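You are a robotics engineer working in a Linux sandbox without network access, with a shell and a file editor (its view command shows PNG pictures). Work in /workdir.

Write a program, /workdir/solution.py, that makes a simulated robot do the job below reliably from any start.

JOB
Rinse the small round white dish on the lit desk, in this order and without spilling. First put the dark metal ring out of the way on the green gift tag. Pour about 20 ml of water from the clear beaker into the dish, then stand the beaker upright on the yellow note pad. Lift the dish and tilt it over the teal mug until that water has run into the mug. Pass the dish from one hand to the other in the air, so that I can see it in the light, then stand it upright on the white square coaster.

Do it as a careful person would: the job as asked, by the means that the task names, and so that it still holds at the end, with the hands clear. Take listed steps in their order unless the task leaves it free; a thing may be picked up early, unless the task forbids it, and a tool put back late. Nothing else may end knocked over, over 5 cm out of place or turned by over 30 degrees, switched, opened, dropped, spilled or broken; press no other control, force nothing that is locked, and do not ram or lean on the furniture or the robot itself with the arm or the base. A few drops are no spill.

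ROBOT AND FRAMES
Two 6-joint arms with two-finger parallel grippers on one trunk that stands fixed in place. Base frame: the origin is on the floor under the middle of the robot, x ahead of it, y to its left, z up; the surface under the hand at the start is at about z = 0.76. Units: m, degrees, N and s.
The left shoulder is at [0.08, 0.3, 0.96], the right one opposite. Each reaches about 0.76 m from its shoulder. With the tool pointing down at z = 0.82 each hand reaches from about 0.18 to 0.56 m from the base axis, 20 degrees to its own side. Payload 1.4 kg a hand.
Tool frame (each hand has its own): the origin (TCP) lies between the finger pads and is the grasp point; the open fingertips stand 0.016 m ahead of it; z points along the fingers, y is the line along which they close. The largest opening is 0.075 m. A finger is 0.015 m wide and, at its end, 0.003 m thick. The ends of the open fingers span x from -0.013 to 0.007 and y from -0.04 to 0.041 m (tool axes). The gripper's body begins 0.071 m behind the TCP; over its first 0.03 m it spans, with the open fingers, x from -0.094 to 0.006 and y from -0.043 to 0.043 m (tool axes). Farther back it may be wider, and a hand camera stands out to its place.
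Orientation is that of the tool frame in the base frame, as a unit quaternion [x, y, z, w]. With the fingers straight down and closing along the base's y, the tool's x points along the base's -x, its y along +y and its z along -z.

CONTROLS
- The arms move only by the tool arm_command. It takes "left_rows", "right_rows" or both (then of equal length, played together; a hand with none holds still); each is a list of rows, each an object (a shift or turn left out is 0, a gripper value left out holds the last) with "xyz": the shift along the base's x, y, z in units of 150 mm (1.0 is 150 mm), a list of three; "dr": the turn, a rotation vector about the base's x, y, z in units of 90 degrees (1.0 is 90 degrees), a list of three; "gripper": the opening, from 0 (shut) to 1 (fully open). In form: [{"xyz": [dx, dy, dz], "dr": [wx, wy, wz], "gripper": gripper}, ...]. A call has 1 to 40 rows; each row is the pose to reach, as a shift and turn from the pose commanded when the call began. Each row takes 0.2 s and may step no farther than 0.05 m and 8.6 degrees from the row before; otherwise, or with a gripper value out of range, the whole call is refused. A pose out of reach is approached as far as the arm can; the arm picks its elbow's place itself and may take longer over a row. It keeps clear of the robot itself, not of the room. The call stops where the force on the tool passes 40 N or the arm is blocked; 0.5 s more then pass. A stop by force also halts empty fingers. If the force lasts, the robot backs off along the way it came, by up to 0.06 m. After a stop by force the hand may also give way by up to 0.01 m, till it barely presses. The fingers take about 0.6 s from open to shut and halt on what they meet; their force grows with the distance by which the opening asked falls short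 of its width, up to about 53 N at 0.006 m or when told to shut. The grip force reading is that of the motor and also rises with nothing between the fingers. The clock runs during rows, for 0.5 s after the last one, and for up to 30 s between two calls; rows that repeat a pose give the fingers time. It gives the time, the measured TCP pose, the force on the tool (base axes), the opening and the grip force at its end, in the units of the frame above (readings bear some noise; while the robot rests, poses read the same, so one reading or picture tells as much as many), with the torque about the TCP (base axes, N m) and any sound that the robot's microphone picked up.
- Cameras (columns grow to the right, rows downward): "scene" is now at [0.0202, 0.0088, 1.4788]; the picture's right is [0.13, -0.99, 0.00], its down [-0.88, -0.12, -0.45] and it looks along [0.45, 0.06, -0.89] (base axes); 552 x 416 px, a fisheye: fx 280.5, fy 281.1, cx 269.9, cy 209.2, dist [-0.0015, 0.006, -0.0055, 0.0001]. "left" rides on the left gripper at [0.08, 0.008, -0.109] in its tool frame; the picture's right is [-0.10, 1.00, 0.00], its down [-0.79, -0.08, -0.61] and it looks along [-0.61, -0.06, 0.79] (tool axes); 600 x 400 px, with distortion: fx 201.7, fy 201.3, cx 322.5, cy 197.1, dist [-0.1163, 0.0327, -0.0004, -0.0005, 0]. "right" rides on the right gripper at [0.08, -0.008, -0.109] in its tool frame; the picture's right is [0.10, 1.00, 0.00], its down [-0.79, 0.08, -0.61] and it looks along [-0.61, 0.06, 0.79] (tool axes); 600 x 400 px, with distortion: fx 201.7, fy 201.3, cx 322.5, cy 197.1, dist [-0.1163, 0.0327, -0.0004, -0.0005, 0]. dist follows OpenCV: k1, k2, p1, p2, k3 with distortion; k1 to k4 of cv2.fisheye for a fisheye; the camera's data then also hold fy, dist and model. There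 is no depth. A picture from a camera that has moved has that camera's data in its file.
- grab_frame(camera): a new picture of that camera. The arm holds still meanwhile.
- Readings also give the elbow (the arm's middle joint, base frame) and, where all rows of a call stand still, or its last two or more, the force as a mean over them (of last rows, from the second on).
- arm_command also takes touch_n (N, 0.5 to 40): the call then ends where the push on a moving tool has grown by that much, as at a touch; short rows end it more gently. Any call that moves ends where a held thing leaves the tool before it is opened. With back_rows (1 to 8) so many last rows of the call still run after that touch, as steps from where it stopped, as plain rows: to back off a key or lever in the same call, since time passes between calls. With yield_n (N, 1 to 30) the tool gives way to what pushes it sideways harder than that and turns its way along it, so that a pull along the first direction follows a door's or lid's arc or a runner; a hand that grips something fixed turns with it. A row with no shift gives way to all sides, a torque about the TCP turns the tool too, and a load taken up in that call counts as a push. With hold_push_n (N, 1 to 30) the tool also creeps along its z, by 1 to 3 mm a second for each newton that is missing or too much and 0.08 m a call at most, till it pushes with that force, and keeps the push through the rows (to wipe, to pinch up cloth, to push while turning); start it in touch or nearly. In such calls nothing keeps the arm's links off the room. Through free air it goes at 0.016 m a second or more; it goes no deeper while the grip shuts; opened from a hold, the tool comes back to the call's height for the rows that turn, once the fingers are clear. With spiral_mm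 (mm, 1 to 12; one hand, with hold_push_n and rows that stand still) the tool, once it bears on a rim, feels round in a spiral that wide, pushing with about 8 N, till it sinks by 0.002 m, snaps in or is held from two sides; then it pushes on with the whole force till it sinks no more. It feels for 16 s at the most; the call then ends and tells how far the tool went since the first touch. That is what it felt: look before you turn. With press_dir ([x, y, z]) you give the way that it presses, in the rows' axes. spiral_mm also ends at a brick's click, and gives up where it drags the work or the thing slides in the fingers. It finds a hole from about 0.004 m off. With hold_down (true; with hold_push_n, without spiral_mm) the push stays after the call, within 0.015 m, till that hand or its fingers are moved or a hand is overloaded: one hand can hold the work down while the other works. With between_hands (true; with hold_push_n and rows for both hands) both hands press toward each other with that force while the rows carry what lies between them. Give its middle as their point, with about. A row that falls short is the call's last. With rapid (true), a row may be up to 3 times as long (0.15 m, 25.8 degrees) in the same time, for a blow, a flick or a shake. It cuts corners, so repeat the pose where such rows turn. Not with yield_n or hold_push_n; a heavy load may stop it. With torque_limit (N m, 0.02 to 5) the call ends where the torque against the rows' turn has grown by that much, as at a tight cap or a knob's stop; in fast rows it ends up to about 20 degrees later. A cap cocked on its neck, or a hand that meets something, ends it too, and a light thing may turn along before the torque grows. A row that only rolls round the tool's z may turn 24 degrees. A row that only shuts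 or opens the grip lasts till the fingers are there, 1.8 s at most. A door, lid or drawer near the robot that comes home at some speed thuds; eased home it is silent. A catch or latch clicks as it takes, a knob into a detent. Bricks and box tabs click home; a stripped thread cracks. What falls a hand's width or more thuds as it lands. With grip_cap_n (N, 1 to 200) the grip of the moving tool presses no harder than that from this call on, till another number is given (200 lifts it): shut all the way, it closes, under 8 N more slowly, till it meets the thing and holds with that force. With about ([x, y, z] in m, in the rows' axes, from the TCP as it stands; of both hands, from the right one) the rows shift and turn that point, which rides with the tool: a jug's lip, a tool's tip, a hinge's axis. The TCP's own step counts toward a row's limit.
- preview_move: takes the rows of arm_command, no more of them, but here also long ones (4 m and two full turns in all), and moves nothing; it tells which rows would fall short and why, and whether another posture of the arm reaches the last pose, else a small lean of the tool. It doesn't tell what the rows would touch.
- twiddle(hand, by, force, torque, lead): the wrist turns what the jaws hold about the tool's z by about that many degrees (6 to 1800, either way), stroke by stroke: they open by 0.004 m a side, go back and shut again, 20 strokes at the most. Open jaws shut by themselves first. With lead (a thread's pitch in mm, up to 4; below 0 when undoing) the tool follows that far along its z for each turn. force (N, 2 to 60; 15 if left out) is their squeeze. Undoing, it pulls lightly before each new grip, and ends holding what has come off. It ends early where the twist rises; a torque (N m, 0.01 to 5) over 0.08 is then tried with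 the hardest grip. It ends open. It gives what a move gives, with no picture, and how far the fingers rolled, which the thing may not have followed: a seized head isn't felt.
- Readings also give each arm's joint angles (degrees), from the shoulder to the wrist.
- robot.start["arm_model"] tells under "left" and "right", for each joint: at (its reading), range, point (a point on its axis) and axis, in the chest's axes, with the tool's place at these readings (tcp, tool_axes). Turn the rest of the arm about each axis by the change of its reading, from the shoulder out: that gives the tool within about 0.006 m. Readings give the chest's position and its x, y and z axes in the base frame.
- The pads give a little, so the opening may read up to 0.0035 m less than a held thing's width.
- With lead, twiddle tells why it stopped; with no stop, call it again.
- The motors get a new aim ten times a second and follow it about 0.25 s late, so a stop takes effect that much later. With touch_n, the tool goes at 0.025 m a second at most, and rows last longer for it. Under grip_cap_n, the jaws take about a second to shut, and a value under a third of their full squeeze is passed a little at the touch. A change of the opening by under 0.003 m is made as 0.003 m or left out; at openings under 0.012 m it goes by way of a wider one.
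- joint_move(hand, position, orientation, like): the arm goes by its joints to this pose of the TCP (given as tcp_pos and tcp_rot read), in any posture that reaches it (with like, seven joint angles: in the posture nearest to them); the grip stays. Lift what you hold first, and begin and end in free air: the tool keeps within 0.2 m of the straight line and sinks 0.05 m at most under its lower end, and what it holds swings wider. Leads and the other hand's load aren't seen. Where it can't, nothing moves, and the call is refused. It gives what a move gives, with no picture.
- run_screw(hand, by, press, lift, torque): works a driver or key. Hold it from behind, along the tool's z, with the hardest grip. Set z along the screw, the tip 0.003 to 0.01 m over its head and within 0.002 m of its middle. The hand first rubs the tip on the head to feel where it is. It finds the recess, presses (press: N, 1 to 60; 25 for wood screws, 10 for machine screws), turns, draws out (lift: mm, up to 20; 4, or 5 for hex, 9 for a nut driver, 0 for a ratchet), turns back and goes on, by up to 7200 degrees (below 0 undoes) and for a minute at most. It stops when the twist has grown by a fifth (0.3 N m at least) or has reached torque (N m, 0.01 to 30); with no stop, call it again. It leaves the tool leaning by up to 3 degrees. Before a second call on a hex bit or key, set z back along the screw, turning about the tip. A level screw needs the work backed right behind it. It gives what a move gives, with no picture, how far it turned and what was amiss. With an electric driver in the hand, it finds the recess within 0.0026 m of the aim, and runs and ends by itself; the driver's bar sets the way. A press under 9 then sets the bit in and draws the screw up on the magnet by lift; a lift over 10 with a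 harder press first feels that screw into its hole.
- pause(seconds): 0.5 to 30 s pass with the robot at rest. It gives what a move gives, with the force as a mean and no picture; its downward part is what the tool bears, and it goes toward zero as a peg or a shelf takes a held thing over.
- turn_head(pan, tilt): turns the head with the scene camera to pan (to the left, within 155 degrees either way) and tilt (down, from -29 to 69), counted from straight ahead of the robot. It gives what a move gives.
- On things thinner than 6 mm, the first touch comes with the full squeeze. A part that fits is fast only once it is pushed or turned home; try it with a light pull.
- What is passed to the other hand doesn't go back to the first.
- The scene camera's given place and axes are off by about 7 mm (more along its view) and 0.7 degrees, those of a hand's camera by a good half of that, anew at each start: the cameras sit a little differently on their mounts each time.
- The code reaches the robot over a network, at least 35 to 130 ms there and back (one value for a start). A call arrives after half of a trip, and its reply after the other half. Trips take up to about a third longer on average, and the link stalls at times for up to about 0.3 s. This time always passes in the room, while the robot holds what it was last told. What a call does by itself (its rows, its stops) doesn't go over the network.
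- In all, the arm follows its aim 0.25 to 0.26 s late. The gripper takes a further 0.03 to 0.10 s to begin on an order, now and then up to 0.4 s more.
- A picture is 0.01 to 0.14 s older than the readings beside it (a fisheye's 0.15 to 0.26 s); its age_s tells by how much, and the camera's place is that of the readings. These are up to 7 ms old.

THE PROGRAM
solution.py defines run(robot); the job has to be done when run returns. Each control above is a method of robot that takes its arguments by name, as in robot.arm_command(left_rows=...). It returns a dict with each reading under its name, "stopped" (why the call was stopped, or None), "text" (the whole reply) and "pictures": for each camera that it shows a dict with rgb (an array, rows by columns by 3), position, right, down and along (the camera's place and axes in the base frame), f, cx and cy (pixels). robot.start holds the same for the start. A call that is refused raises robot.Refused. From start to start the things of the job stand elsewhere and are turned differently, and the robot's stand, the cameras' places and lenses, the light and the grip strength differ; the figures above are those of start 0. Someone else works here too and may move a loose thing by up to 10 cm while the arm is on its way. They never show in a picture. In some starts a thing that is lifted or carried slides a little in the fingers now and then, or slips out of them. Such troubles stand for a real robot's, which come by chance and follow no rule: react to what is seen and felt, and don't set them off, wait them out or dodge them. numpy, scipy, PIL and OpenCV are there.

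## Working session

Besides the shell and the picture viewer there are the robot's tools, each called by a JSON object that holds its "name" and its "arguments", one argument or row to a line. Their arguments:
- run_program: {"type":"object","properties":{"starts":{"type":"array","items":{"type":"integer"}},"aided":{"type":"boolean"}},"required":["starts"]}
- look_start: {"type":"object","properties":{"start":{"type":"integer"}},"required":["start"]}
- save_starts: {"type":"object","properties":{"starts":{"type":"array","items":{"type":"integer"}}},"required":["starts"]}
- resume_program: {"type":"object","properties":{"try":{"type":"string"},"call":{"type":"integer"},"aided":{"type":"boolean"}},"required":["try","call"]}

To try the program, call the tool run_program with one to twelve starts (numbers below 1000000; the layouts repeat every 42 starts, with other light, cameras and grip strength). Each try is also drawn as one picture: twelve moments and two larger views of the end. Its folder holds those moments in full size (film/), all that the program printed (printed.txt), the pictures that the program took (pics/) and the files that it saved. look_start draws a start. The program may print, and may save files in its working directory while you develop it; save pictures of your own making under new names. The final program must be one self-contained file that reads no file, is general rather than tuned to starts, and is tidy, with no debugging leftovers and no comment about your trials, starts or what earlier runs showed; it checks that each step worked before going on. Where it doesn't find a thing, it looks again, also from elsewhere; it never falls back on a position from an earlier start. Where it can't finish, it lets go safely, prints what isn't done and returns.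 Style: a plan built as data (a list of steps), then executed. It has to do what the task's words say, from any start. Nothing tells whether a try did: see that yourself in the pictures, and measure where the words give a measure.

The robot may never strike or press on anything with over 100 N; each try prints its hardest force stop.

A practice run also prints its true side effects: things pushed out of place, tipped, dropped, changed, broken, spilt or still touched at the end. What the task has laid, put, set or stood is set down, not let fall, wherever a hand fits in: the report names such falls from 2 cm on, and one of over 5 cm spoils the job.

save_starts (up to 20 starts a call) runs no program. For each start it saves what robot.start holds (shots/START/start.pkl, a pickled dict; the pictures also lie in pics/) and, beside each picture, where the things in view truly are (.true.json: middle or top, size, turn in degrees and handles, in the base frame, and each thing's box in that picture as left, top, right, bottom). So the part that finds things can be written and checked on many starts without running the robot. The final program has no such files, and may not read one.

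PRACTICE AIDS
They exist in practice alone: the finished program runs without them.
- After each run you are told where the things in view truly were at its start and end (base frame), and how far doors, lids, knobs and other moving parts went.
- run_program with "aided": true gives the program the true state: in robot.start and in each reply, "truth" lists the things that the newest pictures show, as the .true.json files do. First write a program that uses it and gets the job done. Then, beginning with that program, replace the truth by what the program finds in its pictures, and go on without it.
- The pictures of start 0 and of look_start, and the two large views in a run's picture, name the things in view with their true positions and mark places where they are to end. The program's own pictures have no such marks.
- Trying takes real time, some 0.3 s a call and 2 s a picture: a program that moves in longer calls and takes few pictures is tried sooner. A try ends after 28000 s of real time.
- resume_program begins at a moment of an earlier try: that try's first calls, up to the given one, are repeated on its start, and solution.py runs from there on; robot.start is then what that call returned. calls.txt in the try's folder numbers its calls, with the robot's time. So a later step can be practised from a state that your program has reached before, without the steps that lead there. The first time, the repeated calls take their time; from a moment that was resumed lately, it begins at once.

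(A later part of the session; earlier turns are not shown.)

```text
truly, at the end (base frame, m): napkin ring middle [0.65, 0.068, 0.77], turned -105.0 degrees; gift tag middle [0.645, 0.076, 0.761], turned -174.0 degrees; water beaker middle [0.543, 0.017, 0.827], turned 30.0 degrees; pin dish middle [0.63, -0.143, 0.777], turned 141.0 degrees; note pad middle [0.541, 0.019, 0.766], turned -71.0 degrees; mug middle [0.388, -0.189, 0.807], turned 61.0 degrees; blank coaster middle [0.63, -0.143, 0.762], turned -46.0 degrees; bookplate middle [0.5, -0.45, 0.761], turned -94.0 degrees; copy paper stack middle [0.537, 0.31, 0.776], turned -90.0 degrees; stapler head middle [0.468, -0.59, 0.808], turned to -0.0 degrees (shut 0.0, open 12.0); stapler middle [0.47, -0.59, 0.78], turned -90.0 degrees; printer test page button middle [0.63, 0.415, 0.912], slid to -0.0 (shut 0.0, open 0.002); printer power button middle [0.63, 0.445, 0.912], slid to -0.0 (shut 0.0, open 0.002); hole punch lever middle [0.487, -0.72, 0.883], turned to -0.0 degrees (shut 0.0, open 32.0); printer middle [0.611, 0.31, 0.834], turned -90.0 degrees; hole punch ram middle [0.51, -0.72, 0.797], slid to -0.0 (shut 0.0, open 0.016)
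truly, parts that move: desk light switch slides from 0 (shut) to 12 (open) mm: 12 at the start, 12 to 12 on the way, 12 at the end; printer test page button slides from 0 (shut) to 2 (open) mm: -0 at the start, -0 to -0 on the way, -0 at the end; printer power button slides from 0 (shut) to 2 (open) mm: -0 at the start, -0 to -0 on the way, -0 at the end; desk top drawer slides from 0 (shut) to 368 (open) mm: 0 at the start, 0 to 0 on the way, 0 at the end; stapler head turns from 0 (shut) to 12 (open) degrees: -0 at the start, -0 to -0 on the way, -0 at the end; hole punch lever turns from 0 (shut) to 32 (open) degrees: -0 at the start, -0 to -0 on the way, -0 at the end; hole punch ram slides from 0 (shut) to 16 (open) mm: -0 at the start, -0 to -0 on the way, -0 at the end; desk middle drawer slides from 0 (shut) to 368 (open) mm: 0 at the start, 0 to 0 on the way, 0 at the end

start 155: the program ran to its end; ended at 188 s after 121 calls; force stops 0; side effects: dish is still touched; picture: runs/041_start155/film.png
truly, at the start (base frame, m): napkin ring middle [0.52, -0.02, 0.773], turned -90.0 degrees; gift tag middle [0.645, 0.004, 0.761], turned 160.0 degrees; water beaker middle [0.52, 0.12, 0.815], turned -90.0 degrees; pin dish middle [0.52, -0.02, 0.773], turned -90.0 degrees; note pad middle [0.615, 0.115, 0.766], turned -90.0 degrees; mug middle [0.56, -0.195, 0.807], turned 50.0 degrees; blank coaster middle [0.738, -0.076, 0.762], turned -180.0 degrees; copy paper stack middle [0.637, 0.31, 0.776], turned -90.0 degrees; bookplate middle [0.6, -0.45, 0.761], turned -94.0 degrees; desk light switch middle [0.688, -0.208, 0.866], slid to 0.012 (shut 0.0, open 0.012); stapler head middle [0.568, -0.59, 0.808], turned to -0.0 degrees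 (shut 0.0, open 12.0); printer test page button middle [0.73, 0.415, 0.912], slid to -0.0 (shut 0.0, open 0.002); desk top drawer middle [0.647, 0.173, 0.663], slid to 0.0 (shut 0.0, open 0.368); folded glasses middle [0.53, 0.61, 0.781], turned -140.0 degrees; stapler middle [0.57, -0.59, 0.78], turned -90.0 degrees; printer power button middle [0.73, 0.445, 0.912], slid to -0.0 (shut 0.0, open 0.002)
truly, at the end (base frame, m): napkin ring middle [0.648, 0.005, 0.77], turned -77.0 degrees; gift tag middle [0.645, 0.004, 0.761], turned 159.0 degrees; water beaker middle [0.615, 0.116, 0.827], turned -86.0 degrees; pin dish middle [0.497, 0.271, 0.886], turned -59.0 degrees; note pad middle [0.615, 0.115, 0.766], turned -90.0 degrees; mug middle [0.56, -0.195, 0.807], turned 50.0 degrees; blank coaster middle [0.738, -0.076, 0.762], turned -180.0 degrees; copy paper stack middle [0.637, 0.31, 0.776], turned -90.0 degrees; printer test page button middle [0.73, 0.415, 0.912], slid to -0.0 (shut 0.0, open 0.002); desk top drawer middle [0.647, 0.173, 0.663], slid to 0.0 (shut 0.0, open 0.368); printer middle [0.711, 0.31, 0.834], turned -90.0 degrees; computer power button middle [0.588, 0.65, 0.874], slid to -0.0 (shut 0.0, open 0.002); bookplate middle [0.6, -0.45, 0.761], turned -94.0 degrees; printer toner lid middle [0.858, 0.31, 0.914], turned to -0.0 degrees (shut 0.0, open 80.0); stapler head middle [0.568, -0.59, 0.808], turned to -0.0 degrees (shut 0.0, open 12.0); stapler middle [0.57, -0.59, 0.78], turned -90.0 degrees
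truly, parts that move: desk light switch slides from 0 (shut) to 12 (open) mm: 12 at the start, 12 to 12 on the way, 12 at the end; stapler head turns from 0 (shut) to 12 (open) degrees: -0 at the start, -0 to -0 on the way, -0 at the end; printer test page button slides from 0 (shut) to 2 (open) mm: -0 at the start, -0 to -0 on the way, -0 at the end; desk top drawer slides from 0 (shut) to 368 (open) mm: 0 at the start, 0 to 0 on the way, 0 at the end; printer power button slides from 0 (shut) to 2 (open) mm: -0 at the start, -0 to -0 on the way, -0 at the end; computer power button slides from 0 (shut) to 2 (open) mm: -0 at the start, -0 to -0 on the way, -0 at the end; desk middle drawer slides from 0 (shut) to 368 (open) mm: 0 at the start, 0 to 0 on the way, 0 at the end; printer toner lid turns from 0 (shut) to 80 (open) degrees: -0 at the start, -0 to -0 on the way, -0 at the end
Setback in 'empty the dish into the mug': there is no room to tilt the dish over the mug.
Setback in 'empty the dish into the mug': there is no room to tilt the dish over the mug.
Setback in 'empty the dish into the mug': there is no room to tilt the dish over the mug.
Setback in 'empty the dish into the mug': there is no room to tilt the dish over the mug.
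Setback in 'empty the dish into the mug': there is no room to tilt the dish over the mug.
Setback in 'empty the dish into the mug': there is no room to tilt the dish over the mug.
gave up empty the dish into the mug
```

```bash
cd /workdir; ls; cat runs/041_start155/log.txt | tail -80
```

```text
__pycache__
build.sh
cal.pkl
cam.py
core.py
dev.py
devlog.py
devrun.py
dv.py
e1.py
e2.py
e3.py
ed.py
fallback_021.py
fallback_041.py
final.py
final.sh
fingerba.py
kin.py
lay.py
manh.py
mont.py
mugcases.pkl
offl.py
ov.py
pexp.py
pexp2.py
pics
runs
shots
solution.py
src
st1_3.pkl
st1_5.pkl
st8_6.pkl
start0
stub.py
t1.py
t10.py
t11.py
t12.py
t13.py
t14.py
t15.py
t16.py
t17.py
t18.py
t19.py
t2.py
t20.py
t21.py
t22.py
t23.py
t24.py
t25.py
t26.py
t27.py
t28.py
t29.py
t3.py
t30.py
t31.py
t32.py
t33.py
t34.py
t35.py
t36.py
t37.py
t38.py
t39.py
t4.py
t40.py
t41.py
t42.py
t43.py
t44.py
t5.py
t6.py
t7.py
t8.py
t9.py
tops.py
v
variant.sh
vs.pkl
  > k056_scene
survey mug score 0.81  [ 0.5691 -0.2147  0.76  ] [0. 0.]
survey beaker score 0.85  [0.6321 0.1127 0.772 ] [3. 3.]
survey ring score 1.00  [0.6622 0.0013 0.761 ] [-3. -0.]
survey tag score 1.00  [0.6604 0.001  0.76  ] [0. 1.]
survey coaster score 1.00  [ 0.7523 -0.0785  0.76  ] [-0. -0.]
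  > k057_scene
SETBACK empty the dish into the mug there is no room to tilt the dish over the mug
drive left 163.8 to [0.4753 0.279  0.9067] off [ 0.9 -0.3  0.6] [ 0.1 -0.1  0. ] bias [ 0.04 -0.27  0.04 -0.5  -0.11  0.12] gap 0.0038
path left free 0.072
drive left 166.6 to [0.4749 0.2596 0.8968] off [ 0.2 -0.1 -0.1] [-0.1  0.2 -0.3] bias [ 0.13 -0.31  0.13 -0.56  0.12  0.33] gap 0.0038
desk [ 0.4642 -0.2493 -0.0123] fit 0.69 [-0.0232 -0.5386 -1.1243]
survey mug score 0.77  [ 0.5674 -0.2164  0.76  ] [-2. -2.]
survey beaker score 0.78  [0.6337 0.1129 0.772 ] [5. 3.]
survey ring score 0.99  [0.6629 0.0011 0.761 ] [-2. -0.]
survey tag score 1.00  [0.6607 0.0007 0.76  ] [0. 1.]
survey coaster score 1.00  [ 0.753  -0.0788  0.76  ] [ 1. -0.]
  > k058_scene
survey mug score 0.81  [ 0.5675 -0.2163  0.76  ] [-1. -2.]
survey beaker score 0.80  [0.6336 0.1129 0.772 ] [5. 3.]
survey ring score 0.99  [0.6629 0.0012 0.761 ] [-2. -0.]
survey tag score 1.00  [0.6607 0.0007 0.76  ] [0. 1.]
survey coaster score 1.00  [ 0.753  -0.0789  0.76  ] [ 1. -0.]
  > k059_scene
SETBACK empty the dish into the mug there is no room to tilt the dish over the mug
drive left 171.0 to [0.4752 0.2593 0.9067] off [-0.4 -0.1  0.9] [-0.1 -0.2  0.3] bias [ 0.13 -0.17  0.04 -0.56  0.12  0.33] gap 0.0038
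path left free 0.072
drive left 173.2 to [0.4741 0.2697 0.8968] off [-0.4 -1.1 -0.1] [-0.2 -0.   0.3] bias [-0.02 -0.13 -0.03 -0.57 -0.    0.04] gap 0.0038
desk [ 0.4655 -0.2502 -0.0133] fit 0.76 [-0.0601 -0.5073 -1.1496]
survey mug score 0.76  [ 0.5663 -0.2166  0.76  ] [-3. -2.]
survey beaker score 0.78  [0.6328 0.1131 0.772 ] [4. 3.]
survey ring score 0.99  [0.6618 0.0013 0.761 ] [-3. -0.]
survey tag score 1.00  [0.6595 0.0008 0.76  ] [-1.  1.]
survey coaster score 1.00  [ 0.7519 -0.0788  0.76  ] [-0. -0.]
  > k060_scene
survey mug score 0.77  [ 0.5663 -0.2166  0.76  ] [-3. -2.]
survey beaker score 0.80  [0.6328 0.1133 0.772 ] [4. 3.]
survey ring score 0.99  [0.6618 0.0013 0.761 ] [-3. -0.]
survey tag score 1.00  [0.6595 0.0008 0.76  ] [-1.  1.]
survey coaster score 1.00  [ 0.7519 -0.0789  0.76  ] [-0. -0.]
  > k061_scene
SETBACK empty the dish into the mug there is no room to tilt the dish over the mug
drive left 177.4 to [0.4736 0.2687 0.9065] off [0.8 0.3 1.6] [0.2 0.  0.1] bias [-0.02 -0.11  0.22 -0.84 -0.    0.04] gap 0.0038
path left free 0.072
drive left 179.6 to [0.4759 0.2797 0.8968] off [-0.2  0.4 -1.3] [ 0.  -0.   0.3] bias [-0.04 -0.14  0.05 -0.62 -0.15 -0.1 ] gap 0.0038
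desk [ 0.4634 -0.2565 -0.0133] fit 0.74 [-0.4979 -0.587  -1.1335]
survey mug score 0.74  [ 0.5673 -0.2152  0.76  ] [-2. -0.]
survey beaker score 0.79  [0.6317 0.1131 0.772 ] [3. 3.]
survey ring score 0.98  [0.662 0.001 0.761] [-3. -0.]
survey pad score 1.17  [0.6259 0.1104 0.76  ] [-4. -2.]
survey tag score 1.00  [0.6598 0.0006 0.76  ] [-1.  1.]
survey coaster score 1.00  [ 0.7523 -0.0796  0.76  ] [-0. -1.]
  > k062_scene
survey mug score 0.74  [ 0.5672 -0.2153  0.76  ] [-2. -0.]
survey beaker score 0.77  [0.6316 0.1132 0.772 ] [3. 3.]
survey ring score 0.98  [0.662  0.0009 0.761 ] [-3. -0.]
survey pad score 1.25  [0.6259 0.1104 0.76  ] [-4. -2.]
survey tag score 1.00  [0.6598 0.0006 0.76  ] [-0.  0.]
survey coaster score 1.00  [ 0.7522 -0.0796  0.76  ] [-0. -1.]
  > k063_scene
SETBACK empty the dish into the mug there is no room to tilt the dish over the mug
drive left 184.1 to [0.4758 0.2802 0.9054] off [-0.4  0.6  0.4] [ 0.1 -0.1 -0.1] bias [-0.04 -0.06  0.02 -0.65 -0.15 -0.1 ] gap 0.0038
path left free 0.072
drive left 185.7 to [0.4759 0.2797 0.8968] off [-0.1  0.5  0.2] [ 0.1 -0.2 -0.1] bias [-0.04 -0.01 -0.05 -0.55 -0.15 -0.1 ] gap 0.0038
desk [ 0.4653 -0.2557 -0.0114] fit 0.77 [-0.4882 -0.7637 -1.0746]
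survey mug score 0.78  [ 0.5677 -0.215   0.76  ] [-1. -0.]
survey beaker score 0.75  [0.6317 0.1132 0.772 ] [3. 3.]
survey ring score 0.99  [0.6623 0.0009 0.761 ] [-3. -0.]
survey pad score 1.21  [0.6261 0.1105 0.76  ] [-4. -2.]
survey tag score 1.00  [0.6603 0.0006 0.76  ] [0. 0.]
survey coaster score 1.00  [ 0.7529 -0.0795  0.76  ] [ 1. -1.]
  > k064_scene
survey mug score 0.79  [ 0.5677 -0.2148  0.76  ] [-1.  0.]
survey beaker score 0.77  [0.6317 0.1131 0.772 ] [3. 3.]
survey ring score 0.98  [0.6624 0.0009 0.761 ] [-3. -0.]
survey pad score 1.21  [0.6261 0.1106 0.76  ] [-4. -2.]
survey tag score 1.00  [0.6602 0.0006 0.76  ] [-0.  1.]
survey coaster score 1.00  [ 0.7529 -0.0795  0.76  ] [ 1. -1.]
  > k065_scene
SETBACK empty the dish into the mug there is no room to tilt the dish over the mug
```

```bash
cd /workdir; cat src/p8*.py
```

```text
# ----------------------------------------------------------------------------
# Choosing grips. A grip is the tool's pose in the frame of the thing, for a hand heading along x.
# ----------------------------------------------------------------------------

OPENING = {"ring": 0.045, "beaker": WIDEST, "dish": 0.02}
OPENING_ON_WAY = 0.036
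LEANS = {  # by how much and toward which side (0: toward the hand) a thing may lean as it is set down
    "ring": [(0, 0), (7, 180), *itertools.product((7, 14, 21), (-50, 0, 50))],
    "beaker": [(0, 0)],
    "dish": [(0, 0), *itertools.product((8, 16, 24), range(0, 360, 60))],
}
BEAKER_GRIPS = (  # pitch, height and cost
    (28, 0.055, 0.0), (28, 0.065, 0.3), (33, 0.055, 0.2), (33, 0.065, 0.5), (38, 0.065, 1.0), (24, 0.065, 2.0), (20, 0.075, 4.0),
)
FINGERTIP = vec(0.006, 0, 0.016)
DISH_SLOPE = 48.4
EMPTYING_TILT = 88


def strain(hand, room, poses, gap, load=None, **near):
    """How tight each row of poses is for the arm's reach and for the room round it (inf: it won't do)."""
    poses = np.reshape(poses, (len(poses), -1, 4, 4))
    cost = np.full(len(poses), np.inf)
    rough = np.flatnonzero(joints_for(hand.name, poses)[1].reshape(len(poses), -1).min(1) > -10)
    for rows in np.array_split(rough, len(rough) * poses.shape[1] // 1500 + 1):
        if len(rows):
            slack = hand.joints(poses[rows])[1].reshape(len(rows), -1).min(1)
            free = room.clearance(hand.name, joints_for(hand.name, poses[rows])[0], gap, load, **near).reshape(len(rows), -1).min(1)
            cost[rows] = np.where((slack > 0.5) & (free > 0.001), 6 * np.exp(-np.abs(slack) / 4) + 10 * np.exp(-np.abs(free) / 0.007), np.inf)
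    return cost + 1.5 * np.sin(poses[:, -1, :3].reshape(len(poses), -1) @ room.whim) ** 2


def least(costs, what):
    if not np.isfinite(costs).any():
        raise Setback(f"there is no room to {what}")
    return int(np.argmin(costs))


def facing(hand, place):
    return heading_of(place - shoulder(hand.name))


def ring_grip(pitch, in_dish):
    R = tool_axes(0, pitch)
    return pose(vec(-0.002 if in_dish else 0.004, 0, 0.008) - R @ FINGERTIP, R)


def beaker_grip(pitch, height):
    return pose(vec(0.002, 0, height), tool_axes(0, pitch))


def dish_grip(slant, flip):
    """A pinch on the wall. `flip` is the side of the camera, and `slant` lowers the hand toward that side."""
    _, top, height = ROUND["dish"]
    R = tool_axes(0, DISH_SLOPE, 90 * flip) @ about(EY, -slant)
    on_wall = vec(0.0012 - top, 0, height) + 0.007 * tool_axes(0, DISH_SLOPE)[:, 2]
    return pose(on_wall - R @ vec(0.00014 * slant - 0.008, 0, 0.006), R)


def viewpoint(hand, room, target, swing, pitch, roll):
    """A free pose from which the hand's camera has the target in sight."""
    tries = grid(swing + span(20, 10), pitch + span(10, 10), (0.05, 0.09, 0.13), (0.11, 0.14, 0.17, 0.2))
    headings = facing(hand, target) + tries[:, 0]
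    poses = pose(target - tries[:, 2:3] * heading_vec(headings) + tries[:, 3:] * UP, tool_axes(headings, tries[:, 1], roll))
    costs = 3 * strain(hand, room, poses, WIDEST) + np.abs(tries - (swing, pitch, 0.05, 0.11)) @ (0.02, 0.02, 4, 6)
    return poses[least(costs, "look")]


def approach_of(name, grasp):
    """The poses on the way in: where the first and the last look are taken, and the grasp."""
    if name == "ring":
        backs = (0.075 * UP - 0.02 * grasp[..., :3, 2], 0.025 * UP)
    elif name == "beaker":
        level = unit(grasp[..., :3, 2] * vec(1, 1, 0))
        backs = (0.02 * UP - 0.085 * level, 0.005 * UP - 0.055 * level)
    else:
        backs = (0.05 * UP - 0.04 * grasp[..., :3, 2], -0.03 * grasp[..., :3, 2])
    return np.stack([shifted(grasp, back) for back in backs] + [grasp], -3)


def astride(way_in):
    """The pose on the way in at which the fingertips have just passed the dish's rim."""
    return between(way_in[1], way_in[2], 0.7)


def best_pick(hand, room, name, grip):
    """The cost and the heading of the best way to take a thing with this grip."""
    place = room.place(name)
    swings = span(75, 5)
    headings = facing(hand, place) + swings - heading_of(grip[:3, 2])
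    poses = approach_of(name, pose(place, about(UP, headings)) @ grip)
    costs = strain(hand, room, poses, OPENING[name], target=(name, "dish") if name == "ring" else (name,), low=True) + (swings / 50) ** 2
    return costs.min(), headings[costs.argmin()]


def spots_on(room, support, name):
    """Places on a flat support for the thing, and what each costs. At the outermost it juts out a little."""
    spare = np.maximum(spare_room(name, support) - 0.003, 0.001)
    jut = 0.006 + room.leeway
    offsets = grid(*[np.r_[np.linspace(-s, s, 9 if s > 0.02 else 3), -s - jut, s + jut] for s in spare], [0])
    costs = (np.linalg.norm(offsets, axis=1) / 0.016) ** 2 + 4 * (np.abs(offsets[:, :2]) > spare + 0.001).sum(1)
    return carry(room.things[support], offsets + FLAT[support][2] * UP), costs


def best_set_down(hand, room, name, in_tool, support):
    """The cost and the thing's pose (from the support's middle) of the best way to stand it there.

    Where the reach is short, the thing may come down on the edge of its foot.
    """
    places, off_middle = spots_on(room, support, name)
    grip, leans = inverse(in_tool), np.array(LEANS[name], float)
    spots, swings, ways = grid(np.arange(len(places)), span(48, 6), np.arange(len(leans))).T
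    edges = -ROUND[name][0] * heading_vec(leans[:, 1])
    leaning = pose(edges, turn(leans[:, :1] * heading_vec(leans[:, 1] - 90))) @ pose(-edges) @ pose(R=about(UP, -heading_of(grip[:3, 2])))
    things = pose(places[spots], about(UP, facing(hand, places.mean(0)) + swings)) @ leaning[ways]
    costs, best = off_middle[spots] + (swings / 50) ** 2 + (leans[ways, 0] / 7) ** 2, (np.inf, 0)
    for rows in np.array_split(np.argsort(costs), len(costs) // 200 + 1):
        if costs[rows[0]] < best[0]:
            poses = np.stack([shifted(things[rows] @ grip, rise * UP) for rise in (0, 0.035)], 1)
            totals = costs[rows] + strain(hand, room, poses, OPENING[name], (name, in_tool), target=(support,), low=True)
            best = min(best, (totals.min(), rows[totals.argmin()]))
    return best[0], shifted(things[best[1]], -room.place(support))


def best_free_place(hand, room):
    """A pose on the bare desk for the hand's load, near where it is now."""
    name, in_tool = hand.load
    grip = inverse(in_tool)
    tries = grid(np.arange(0.05, 0.2, 0.03), np.arange(0.05, 0.42, 0.03), span(40, 20))
    places = room.corner + np.c_[tries[:, :2], np.full(len(tries), DESK_Z)]
    poses = pose(places, about(UP, facing(hand, hand.pose[:3, 3]) + tries[:, 2] - heading_of(grip[:3, 2]))) @ grip
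    costs = strain(hand, room, poses, OPENING[name], hand.load, low=True) + 5 * np.linalg.norm(places - hand.held[:3, 3], axis=1)
    for flat in FLAT.keys() & room.things.keys():
        costs += 5 * (np.linalg.norm(places - room.place(flat), axis=1) < 0.09)
    return poses[least(costs, f"put the {name} down")] @ in_tool


def first(option):
    return option[0]


def best_of(options, what):
    """Of rows that begin with a cost, the rest of the cheapest."""
    return options[least([first(option) for option in options], what)][1:]


def plan_ring(job):
    room, options = job.room_now().supposing(), []
    for hand, pitch in itertools.product(job.hands, (39, 42, 46, 52)):
        grip = ring_grip(pitch, room.ring_in_dish())
        pick, heading = best_pick(hand, room, "ring", grip)
        put, _ = best_set_down(hand, room.supposing(ring=None), "ring", inverse(grip), "tag")
        options.append((pick + 1.5 * put + ((pitch - 48) / 12) ** 2, hand, pose(R=about(UP, heading)) @ grip))
        note("plan ring", hand.name, pitch, "%.2f %.2f" % (pick, put), heading)  # DEV
    return best_of(options, "take the ring to the tag")


def plan_beaker(job):
    """The left hand is liked better, as it doesn't see the glass against the white printer."""
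    room, options = job.room_now().supposing(), []
    lifted = room.supposing(beaker=None)
    for hand, (pitch, height, cost) in itertools.product(job.hands, BEAKER_GRIPS):
        grip = beaker_grip(pitch, height)
        pick, heading = best_pick(hand, room, "beaker", grip)
        if np.isfinite(pick):
            put, _ = best_set_down(hand, lifted, "beaker", inverse(grip), "pad")
            pour = best_pour(hand, lifted, grip)[0]
            cost += pick + put + pour + 0.5 * (hand is job.right)
            options.append((cost, hand, pose(R=about(UP, heading)) @ grip))
            note("plan beaker", hand.name, pitch, height, "%.2f %.2f %.2f" % (pick, put, pour), heading)  # DEV
    return best_of(options, "take the beaker to the dish and the pad")


def plan_dish(job):
    """The hand that lifts the dish has to reach the mug, and the other one the coaster."""
    room, options = job.room_now().supposing(), []
    lifted = room.supposing(dish=None)
    for hand, slant, flip in itertools.product(job.hands, (0, 20, 40), (1, -1)):
        cost, heading = best_pick(hand, room, "dish", dish_grip(slant, flip))
        grip = pose(R=about(UP, heading)) @ dish_grip(slant, flip)
        if job.passed_to:
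            cost += best_set_down(hand, lifted, "dish", inverse(grip), "coaster")[0] if job.passed_to is hand else np.inf
        elif not job.emptied:
            cost += best_emptying(hand, lifted, grip, heading_of(grip[:3, 2]))[0]
        options.append((cost + (slant / 30) ** 2, hand, grip))
        note("plan dish", hand.name, slant, flip, "%.2f" % options[-1][0], heading)  # DEV
    if not job.passed_to:
        grips = {hand: last_grips(job.other(hand), lifted) for hand in job.hands}
        best = (np.inf,)
        for cost, hand, grip in sorted(options, key=first):
            if cost + grips[hand][0][0] < best[0]:
                best = min(best, (cost + best_passing(hand, lifted, grip, grips[hand])[0], hand, grip), key=first)
        options = [best]
    note("plan dish total %.2f" % min(o[0] for o in options))  # DEV
    return best_of(options, "take the dish")


def last_grips(hand, room):
    """The best grips with which a hand may take the dish over, each with the cost of reaching the coaster."""
    options = [(best_set_down(hand, room, "dish", inverse(dish_grip(slant, flip)), "coaster")[0] + (slant / 35) ** 2, dish_grip(slant, flip))
               for slant in (-10, 0, 15, 30, 45) for flip in (1, -1)]
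    return sorted(options, key=first)[:4]


def tipped(name, lips, headings, tilts, sides):
    """Poses of a vessel that is tilted toward `headings`, with the rim's point at angle `sides` placed at `lips`."""
    _, top, height = ROUND[name]
    return pose(lips, about(UP, headings) @ about(EY, tilts)) @ pose(-vec(top, 0, height), about(UP, -sides))


def over_dish(dish, heading, side, tilts):
    """Poses of the beaker with its lip over the dish, as low as its wall and its foot allow."""
    height = ROUND["beaker"][2]
    _, dish_top, dish_height = ROUND["dish"]
    slope = np.radians(np.clip(tilts, 1, 89))
    over_rim = dish_height + 0.011 + np.minimum(dish_top / np.tan(slope), height * np.cos(slope))
    over_desk = 0.013 + height * np.cos(slope)
    lips = dish + np.multiply.outer(np.maximum(over_rim, over_desk), UP)
    return tipped("beaker", lips, heading, tilts, side)


def over_mug(mug, heading, side, tilts):
    """Poses of the dish with its lip over the mug, as low as its wall allows."""
    wall = ROUND["dish"][2] / np.sin(np.radians(DISH_SLOPE))
    rise = ROUND["mug"][2] + 0.012 + wall * np.sin(np.radians(np.maximum(DISH_SLOPE - np.asarray(tilts), 0)))
    return tipped("dish", mug + np.multiply.outer(rise, UP) + 0.008 * heading_vec(heading), heading, tilts, side)


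def best_pour(hand, room, grip):
    """The cost, heading and side of the best way to pour from the beaker. No finger lies under the lip."""
    dish, hand_sign = room.place("dish"), MIRROR[hand.name]
    tries = grid(span(60, 10), (20, 35, 50, 60))
    headings = facing(hand, dish) + hand_sign * (tries[:, 0] - 30 - tries[:, 1])
    sides = heading_of(grip[:3, 2]) - hand_sign * tries[:, 1]
    poses = np.array([over_dish(dish, h, s, vec(0, 30, 50, 65, 80)) for h, s in zip(headings, sides)]) @ grip
    costs = strain(hand, room, poses, 0.07, ("beaker", inverse(grip)), target=("dish",), low=True)
    costs += (tries[:, 0] / 40) ** 2 + ((tries[:, 1] - 50) / 20) ** 2
    return costs.min(), headings[costs.argmin()], sides[costs.argmin()]


def best_emptying(hand, room, grip, tool_heading):
    """The cost, heading and side of the best way to tip the dish over the mug, away from the fingers."""
    tries = grid(span(90, 15), span(80, 20))
    sides = heading_of(-grip[:3, 3]) + tries[:, 1]
    headings = tool_heading + tries[:, 0] + sides - heading_of(grip[:3, 2])
    poses = np.array([over_mug(room.place("mug"), h, s, vec(0, 30, 55, 75, EMPTYING_TILT)) for h, s in zip(headings, sides)]) @ grip
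    costs = strain(hand, room, poses, 0.004, ("dish", inverse(grip)), target=("mug",))
    costs += (tries[:, 0] / 90) ** 2 + (tries[:, 1] / 120) ** 2
    return costs.min(), headings[costs.argmin()], sides[costs.argmin()]


def best_passing(giver, room, held, grips):
    """The cost, the giver's pose and the taker's grip of the best way to pass the dish."""
    taker, room, swings, options = giver.job.other(giver), room.supposing(), span(70, 10), []

    def from_own_side(hand, grip):
        return pose(R=about(UP, swings - 90 * MIRROR[hand.name] - heading_of(-grip[:3, 3]))) @ grip

    gives = from_own_side(giver, held)
    for depth, rise, tilt in grid((0.07,), (0.11, 0.15), span(20, 20)):
        dish = pose(vec(room.corner[0] + depth, 0, DESK_Z + rise), about(EY, tilt))
        give = strain(giver, room, dish @ gives, 0.004, ("dish", inverse(held))) + (swings / 90) ** 2 + (tilt / 20) ** 2
        for later, grip in grips:
            takes = from_own_side(taker, grip)
            take = strain(taker, room, dish @ approach_of("dish", takes), OPENING_ON_WAY) + later
            costs = give[:, None] + take + ((swings[:, None] - swings) / 35) ** 2
            options += [(costs[i, k], dish @ gives[i], held @ inverse(gives[i]) @ takes[k]) for i, k in np.argwhere(np.isfinite(costs))]
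    best = (np.inf, None, None)
    for cost, held_out, grip in sorted(options, key=first)[:150]:
        if cost < best[0]:
            middles, radii = arm_balls(giver.name, joints_for(giver.name, held_out)[0], hand_balls(giver.name, OPENING["dish"]))
            room.arms = {giver.name: (middles[0], radii)}
            way = held_out @ inverse(held) @ approach_of("dish", grip)
            best = min(best, (cost + strain(taker, room, way[None], OPENING_ON_WAY)[0], held_out, grip), key=first)
    note("plan passing", giver.name, "%.2f" % best[0])  # DEV
    return best
```

```bash
cd /workdir; cat src/p9*.py; cat src/pa*.py
```

```text
# ----------------------------------------------------------------------------
# The steps
# ----------------------------------------------------------------------------

PLANNERS = {"ring": plan_ring, "beaker": plan_beaker, "dish": plan_dish}
SUPPORTS = {"ring": "tag", "beaker": "pad", "dish": "coaster"}
FIRST_LOOKS = ((0, 72, 0), (20, 50, 55), (-15, 60, -55))  # swing, pitch and roll of the hand
GAUGE_LOOKS = ((0, 0.04, 0.05), (10, 0.02, 0.02), (0, 0.02, 0.075), (-8, 0.03, 0.06))  # tilt, set-back and rise of the beaker
WAITING_PLACES = {"left": vec(0.05, 0.52, 0.87), "right": vec(0.04, -0.09, 0.92)}  # for a load, from the desk's corner
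HIGHEST_GRIP, MOST_DIPS = 0.082, 5


def park(hand):
    if np.linalg.norm(difference(hand.pose, parked(hand.name))[0]) > 0.03:
        hand.go(parked(hand.name))


def let_go(hand):
    """Opens the fingers and draws them back the way they came in."""
    name, hand.load, hand.near = hand.near, None, None
    hand.grip(max(OPENING[name], hand.gap))
    if name == "dish" and not hand.job.holder(name):
        hand.settle(shifted(hand.pose, 0.005 * UP), 0.002)
    way_out = approach_of(name, hand.pose)[1::-1]
    hand.follow(way_out if hand.joints(way_out[1])[1][0] > 1 else way_out[:1], CAREFUL, gap=max(OPENING_ON_WAY, hand.gap))


def lower(hand, goal):
    """Stands the load down and lets the arm relax, so that it doesn't jump as the fingers open."""
    hand.line(shifted(goal, -0.002 * UP), SLOW, learn=0)
    hand.line(shifted(goal, -0.002 * UP), SLOW, learn=0, bearing=False)


def upright(hand, place, heading):
    """The pose of the tool, heading this way, with its load upright at a place."""
    grip = inverse(hand.load[1])
    return pose(place, about(UP, heading - heading_of(grip[:3, 2]))) @ grip


def lift_upright(hand):
    place = hand.held[:3, 3]
    rise = max(DESK_Z + 0.05 - place[2], 0.01) * UP
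    tilted = angle_between(hand.held[:3, 2], UP) > 25
    hand.line(upright(hand, place + rise, heading_of(hand.pose[:3, 2])) if tilted else shifted(hand.pose, rise))


def stand_back(hand):
    """Takes a hand out of the head's view of the desk, with what it holds upright."""
    if hand.load and not hand.grips(hand.load[0]):
        hand.load = None
    if not hand.load:
        if hand.near:
            let_go(hand)
        return park(hand)
    lift_upright(hand)
    room = hand.job.room_now()
    place = room.corner + WAITING_PLACES[hand.name]
    poses = np.array([upright(hand, place, facing(hand, place) + swing) for swing in span(45, 15)])
    costs = strain(hand, room, poses, hand.gap, hand.load) + np.abs(span(45, 15)) / 45
    if np.isfinite(costs).any():
        hand.go(poses[costs.argmin()], CAREFUL, level=True, wanted=0.045)


def put_aside(hand):
    """Stands the load on a free place of the desk, and takes the hand away."""
    lift_upright(hand)
    thing = best_free_place(hand, hand.job.room_now())
    hand.go(shifted(thing, 0.04 * UP) @ inverse(hand.load[1]), CAREFUL, level=True)
    hand.look()
    with contextlib.suppress(Setback):  # the load may meet the desk sooner than expected
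        lower(hand, thing @ inverse(hand.load[1]))
    hand.job.put(hand.load[0], pose([*hand.held[:2, 3], DESK_Z]), 0.003)
    let_go(hand)
    park(hand)


def find_everything(job):
    """Looks from the head, turning it where need be, and then from the free hands."""
    def missing():
        return [name for name in THINGS if name not in job.room.things and not job.holder(name)]

    if job.room.corner is None:
        for hand in job.hands:
            hand.follow(leg_poses(hand.name, hand.pose, parked(hand.name), False), BRISK)
    for aim in np.roll(HEAD_AIMS, -(job.attempt // 2), axis=0).tolist():
        view = job.aim_head(aim)
        if view is not None:
            job.survey(view)
            if not missing():
                return
    for hand in job.hands if job.room.corner is not None else ():
        if missing() and not hand.load:
            hand.go(viewpoint(hand, job.room_now(), job.room.corner + vec(0.12, 0.22, DESK_Z + 0.1), 0, 72, 0), gap=WIDEST)
            hand.look()
            job.survey(hand.view)
            park(hand)
    if missing():
        raise Setback("not found: " + ", ".join(missing()))


def calibrate(job, name):
    hand = job.hands[HANDS.index(name)]
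    snapshots = []
    for swing, pitch, roll in FIRST_LOOKS:
        hand.go(viewpoint(hand, job.room_now(), job.place("dish"), swing * MIRROR[name], pitch, roll), gap=WIDEST)
        snapshots.append(hand.snapshot())
    park(hand)
    if "dish" in job.survey():
        raise Setback("the dish has been moved")
    if hand.calibrate([view for view, _ in snapshots]) < SEEN_WELL:
        raise Setback(f"the {name} camera doesn't show the fingers")
    for snapshot in snapshots:
        hand.look(snapshot)
        hand.spot("dish", 0.036)


def sight(hand, name, may_hide=False):
    """Looks for a thing with a hand, twice if need be, and makes sure that it is still about where the plan has it.

    Where the load may hide it, it is enough that neither the hand nor the head sees it gone.
    """
    job = hand.job
    before = job.place(name)

    def seen(reach, may_have_moved):
        hand.look()
        if name == "ring" and job.room.ring_in_dish():
            hand.spot("dish", reach, may_have_moved)
        return hand.spot(name, reach, may_have_moved)

    there = seen(0.021, False)
    if not there:
        job.call("pause", seconds=0.8)
        there = seen(0.042, not may_hide or job.attempt < 2)
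    if not there and may_hide:
        gone = job.attempt < 2 and plainly_gone(hand.view_of(name, before), name, job.room.things[name])
        note("hidden", name, "gone" * int(gone))  # DEV
        there = job.attempt > 2 or not gone and name not in job.survey()
    if not there or np.linalg.norm(job.place(name) - before) > 0.015:
        raise Setback(f"the {name} is not where it was")


def holding(job, name):
    """The hand that holds the thing, after picking it up if need be."""
    if job.holder(name):
        return job.holder(name)
    job.survey()
    hand, grip = PLANNERS[name](job)
    park(job.other(hand))

    def way_in():
        return approach_of(name, pose(job.place(name)) @ grip)

    hand.go(way_in()[0], gap=max(OPENING[name], OPENING_ON_WAY))
    sight(hand, name)
    hand.near = name
    hand.line(way_in()[1])
    sight(hand, name)
    hand.settle(way_in()[1], 0.002, 1)
    if name == "dish":
        hand.line(astride(way_in()), SLOW, learn=0)
        sight(hand, name, may_hide=True)
        hand.settle(astride(way_in()), 0.0025, learn=0.3)
    hand.line(way_in()[2], SLOW, learn=0, gap=OPENING[name])
    hand.settle(way_in()[2], 0.0035, 1, learn=0)
    hand.close_on(name, pose(job.place(name)), grip)
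    del job.room.things[name]
    job.placed.discard(name)
    hand.line(shifted(hand.pose, 0.04 * UP), SLOW)
    hand.look()
    return hand


def set_down(job, name):
    """Stands a thing on its support. One that has fallen there is set down anew if it can be reached."""
    support = SUPPORTS[name]
    if job.room_now().stands_on(name, support) and (name in job.placed or job.attempt > 3):
        job.placed.add(name)
        return
    hand = holding(job, name)
    job.survey()

    def above(rise):
        return shifted(thing, job.place(support) + rise * UP) @ inverse(hand.load[1])

    for _ in range(2):  # a closer look may put the chosen pose at the end of the arm's reach
        thing, = best_of([best_set_down(hand, job.room_now(), name, hand.load[1], support)], f"stand the {name} on the {support}")
        note("set down", name, thing[:3, 3], angle_between(thing[:3, 2], UP), hand.joints(above(0)))  # DEV
        hand.go(above(0.04), CAREFUL, level=True)
        sight(hand, support, may_hide=job.attempt > 0)
        if hand.joints(above(0))[1][0] > 8:
            break
    hand.line(above(0.008), SLOW)
    sight(hand, support, may_hide=True)
    hand.settle(above(0.008))
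    lower(hand, above(0))
    job.put(name, pose(hand.held[:3, 3] * vec(1, 1, 0) + (job.place(support)[2] + FLAT[support][2]) * UP), 0.003)
    job.placed.add(name)
    let_go(hand)
    hand.look()
    seen = hand.spot(name)
    park(hand)
    job.survey()
    if not job.room_now().stands_on(name, support) or not (seen or job.shows(name)):
        raise Setback(f"the {name} doesn't stand on the {support}")


def check_beaker_grip(hand):
    """Stands the beaker down for a new grip if it has slid far, or doesn't show as it should."""
    if inverse(hand.load[1])[2, 3] > HIGHEST_GRIP or hand.load_fit < GLIMPSED and hand.job.attempt < 3:
        put_aside(hand)
        raise Setback("the beaker has slid in the fingers")


def pour(job, wanted):
    """Pours nearly all in one brisk dip, measures what is in the dish, and tops it up if need be."""
    hand = holding(job, "beaker")
    hand.look()
    check_beaker_grip(hand)
    waterlines = [waterline(hand.view, hand.held)]
    job.survey()
    heading, side = best_of([best_pour(hand, job.room_now(), inverse(hand.load[1]))], "pour")
    note("pour plan", hand.name, heading - facing(hand, job.place("dish")), heading_of(inverse(hand.load[1])[:3, 2]) - side)  # DEV

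    def tilted(tilts):
        return over_dish(job.place("dish"), heading, side, np.asarray(tilts, float)) @ inverse(hand.load[1])

    def measure():
        """The ml poured so far, by the pool in the dish and by the level in the beaker."""
        for tilt, back, rise in GAUGE_LOOKS:
            hand.go(shifted(tilted(tilt), rise * UP - back * heading_vec(heading)), CAREFUL, level=True)
            sight(hand, "dish", may_hide=True)
            keep("gauge", hand.view, [], hand)  # DEV
            dish, score, _ = hand.find("dish", job.room.things["dish"], 0.003)
            in_dish = pool(hand.view, dish) if score >= SEEN_WELL else 0.0
            waterlines.append(waterline(hand.view, hand.held))
            level, margin = level_of(waterlines)
            note("LEVEL %.1f margin %.2f ml %.1f pool %.1f" % (level * 1000, margin, millilitres(level), in_dish))  # DEV
            if in_dish and job.beaker_fill:
                more = job.beaker_fill - millilitres(level) - in_dish
                return in_dish + np.clip(more / 2, -1, 1) * (abs(more) < 5)
            if len(waterlines) > 2 and margin > 0.25 - 0.04 * job.attempt:
                job.beaker_fill = job.beaker_fill or millilitres(level)
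                return job.beaker_fill - millilitres(level)
        raise Setback("the water's level doesn't show")

    poured, trim = measure(), 0.0
    while poured < 0.86 * wanted:
        if job.dips == MOST_DIPS:
            raise Setback("too little water came out")
        portion = min(wanted - poured, 0.9 * wanted)
        brim = brim_tilt(job.beaker_fill - poured)
        hand.follow(tilted(np.linspace(0, brim - 6, 10)), CAREFUL)
        sight(hand, "dish", may_hide=True)
        check_beaker_grip(hand)
        hand.settle(tilted(brim - 6), 0.002)
        job.dips += 1
        dip = dip_tilts(job.beaker_fill - poured, portion) + trim
        note("PULSE brim %.1f tilt now %.1f" % (brim, angle_between(hand.held[:3, 2], UP)), (dip - brim).round(1))  # DEV
        hand.drive(tilted([brim, *dip, dip[-1] - 8, brim - 9, brim - 13]), learn=0)
        hand.follow(tilted(np.linspace(brim - 13, 10, 8)), CAREFUL)
        waterlines.clear()
        before, poured = poured, measure()
        trim += np.clip((portion - (poured - before)) / 6, -1.5, 1.5)
        note("POURED %.1f trim %.1f" % (poured, trim))  # DEV


def empty_dish(job):
    hand = holding(job, "dish")
    job.survey()
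    heading, side = best_of([best_emptying(hand, job.room_now(), inverse(hand.load[1]), heading_of(hand.pose[:3, 2]))],
                            "tilt the dish over the mug")

    def tilted(tilts):
        return over_mug(job.place("mug"), heading, side, np.asarray(tilts, float)) @ inverse(hand.load[1])

    hand.go(shifted(tilted(0), 0.02 * UP), CAREFUL, level=True)
    sight(hand, "mug")
    hand.line(tilted(0), SLOW)
    sight(hand, "mug", may_hide=True)
    hand.settle(tilted(0), 0.003)
    hand.follow(tilted(np.linspace(0, EMPTYING_TILT, 19)), CAREFUL)
    job.call("pause", seconds=2.5)
    hand.follow(tilted(np.linspace(EMPTYING_TILT, 0, 15)), BRISK)
    hand.look()
    if pool(hand.view, hand.held) > 5 and not job.attempt:
        raise Setback("there is still water in the dish")
    job.emptied = True


def pass_dish(job):
    if job.passed_to:
        return
    giver = holding(job, "dish")
    taker = job.other(giver)
    job.survey()
    room = job.room_now().supposing()
    held_out, grip = best_of([best_passing(giver, room, inverse(giver.load[1]), last_grips(taker, room))], "pass the dish")
    way = held_out @ giver.load[1]
    giver.go(held_out, CAREFUL, level=True)
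    giver.look()
    giver.settle(way @ inverse(giver.load[1]), 0.003)
    dish, sightings = giver.held, 0

    def way_in():
        return dish @ approach_of("dish", grip)

    taker.go(way_in()[0], gap=OPENING_ON_WAY)
    taker.near = "dish"
    for stop in (0, 1):
        taker.settle(way_in()[stop], 0.004, 1)
        taker.look()
        found, score, _ = taker.find("dish", dish, 0.018, 0.012)
        if score >= GLIMPSED:
            dish, sightings = between(dish, found, min(score / 0.6, 1) ** 2), sightings + 1
    if not giver.grips("dish"):
        raise Setback(f"the dish has left the {giver.name} hand")
    if not sightings and job.attempt < 3:
        raise Setback(f"the {taker.name} camera doesn't show the dish")
    taker.settle(way_in()[1], 0.002, 1)
    taker.line(way_in()[2], SLOW, learn=0)
    taker.settle(way_in()[2], 0.003, 1, learn=0)
    taker.close_on("dish", dish, grip)
    giver.load, job.passed_to = None, taker
    let_go(giver)
    taker.look()
    park(giver)


def check_places(job):
    """Takes a last look with the hands clear, and puts right what doesn't stand where it should."""
    for hand in job.hands:
        stand_back(hand)
    job.survey()
    for name in SUPPORTS:
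        set_down(job, name)


def give_up(job):
    """Stands whatever is held on a free place of the desk, and takes the hands away."""
    for hand in sorted(job.hands, key=lambda hand: bool(hand.load)):
        stand_back(hand)
        if hand.load:
            put_aside(hand)


# ----------------------------------------------------------------------------
# The plan
# ----------------------------------------------------------------------------

PLAN = [
    ("find the things on the desk", find_everything, ()),
    ("set the left hand right by its camera", calibrate, ("left",)),
    ("set the right hand right by its camera", calibrate, ("right",)),
    ("put the ring on the gift tag", set_down, ("ring",)),
    ("pour 20 ml into the dish", pour, (20,)),
    ("stand the beaker on the note pad", set_down, ("beaker",)),
    ("empty the dish into the mug", empty_dish, ()),
    ("pass the dish to the other hand", pass_dish, ()),
    ("stand the dish on the coaster", set_down, ("dish",)),
    ("check that everything stands in its place", check_places, ()),
]
ATTEMPTS = 6


def carry_out(job, what, action, arguments):
    """Does a step. After a setback it draws the hands back, looks afresh and tries again."""
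    for job.attempt in range(ATTEMPTS):
        job.room.whim = (job.attempt > 1) * np.random.default_rng(job.attempt).normal(0, np.tile((1.5, 1.5, 1.5, 15), 3))
        job.room.leeway = 0.005 * (job.attempt // 2)
        try:
            if job.attempt and action is not give_up:
                for hand in sorted(job.hands, key=lambda hand: bool(hand.load)):
                    stand_back(hand)
                find_everything(job)
            action(job, *arguments)
            return True
        except (Setback, job.robot.Refused) as setback:
            print(f"Setback in '{what}': {setback}.")
            note("SETBACK", what, setback)  # DEV
    return False


def run(robot):
    job = Job(robot)
    for index, step in enumerate(PLAN):
        if not carry_out(job, *step):
            if job.room.corner is not None:
                carry_out(job, "let go safely", give_up, ())
            print("Not done: " + "; ".join(what for what, _, _ in PLAN[index:]) + ".")
            return
    print("The job is done.")
```

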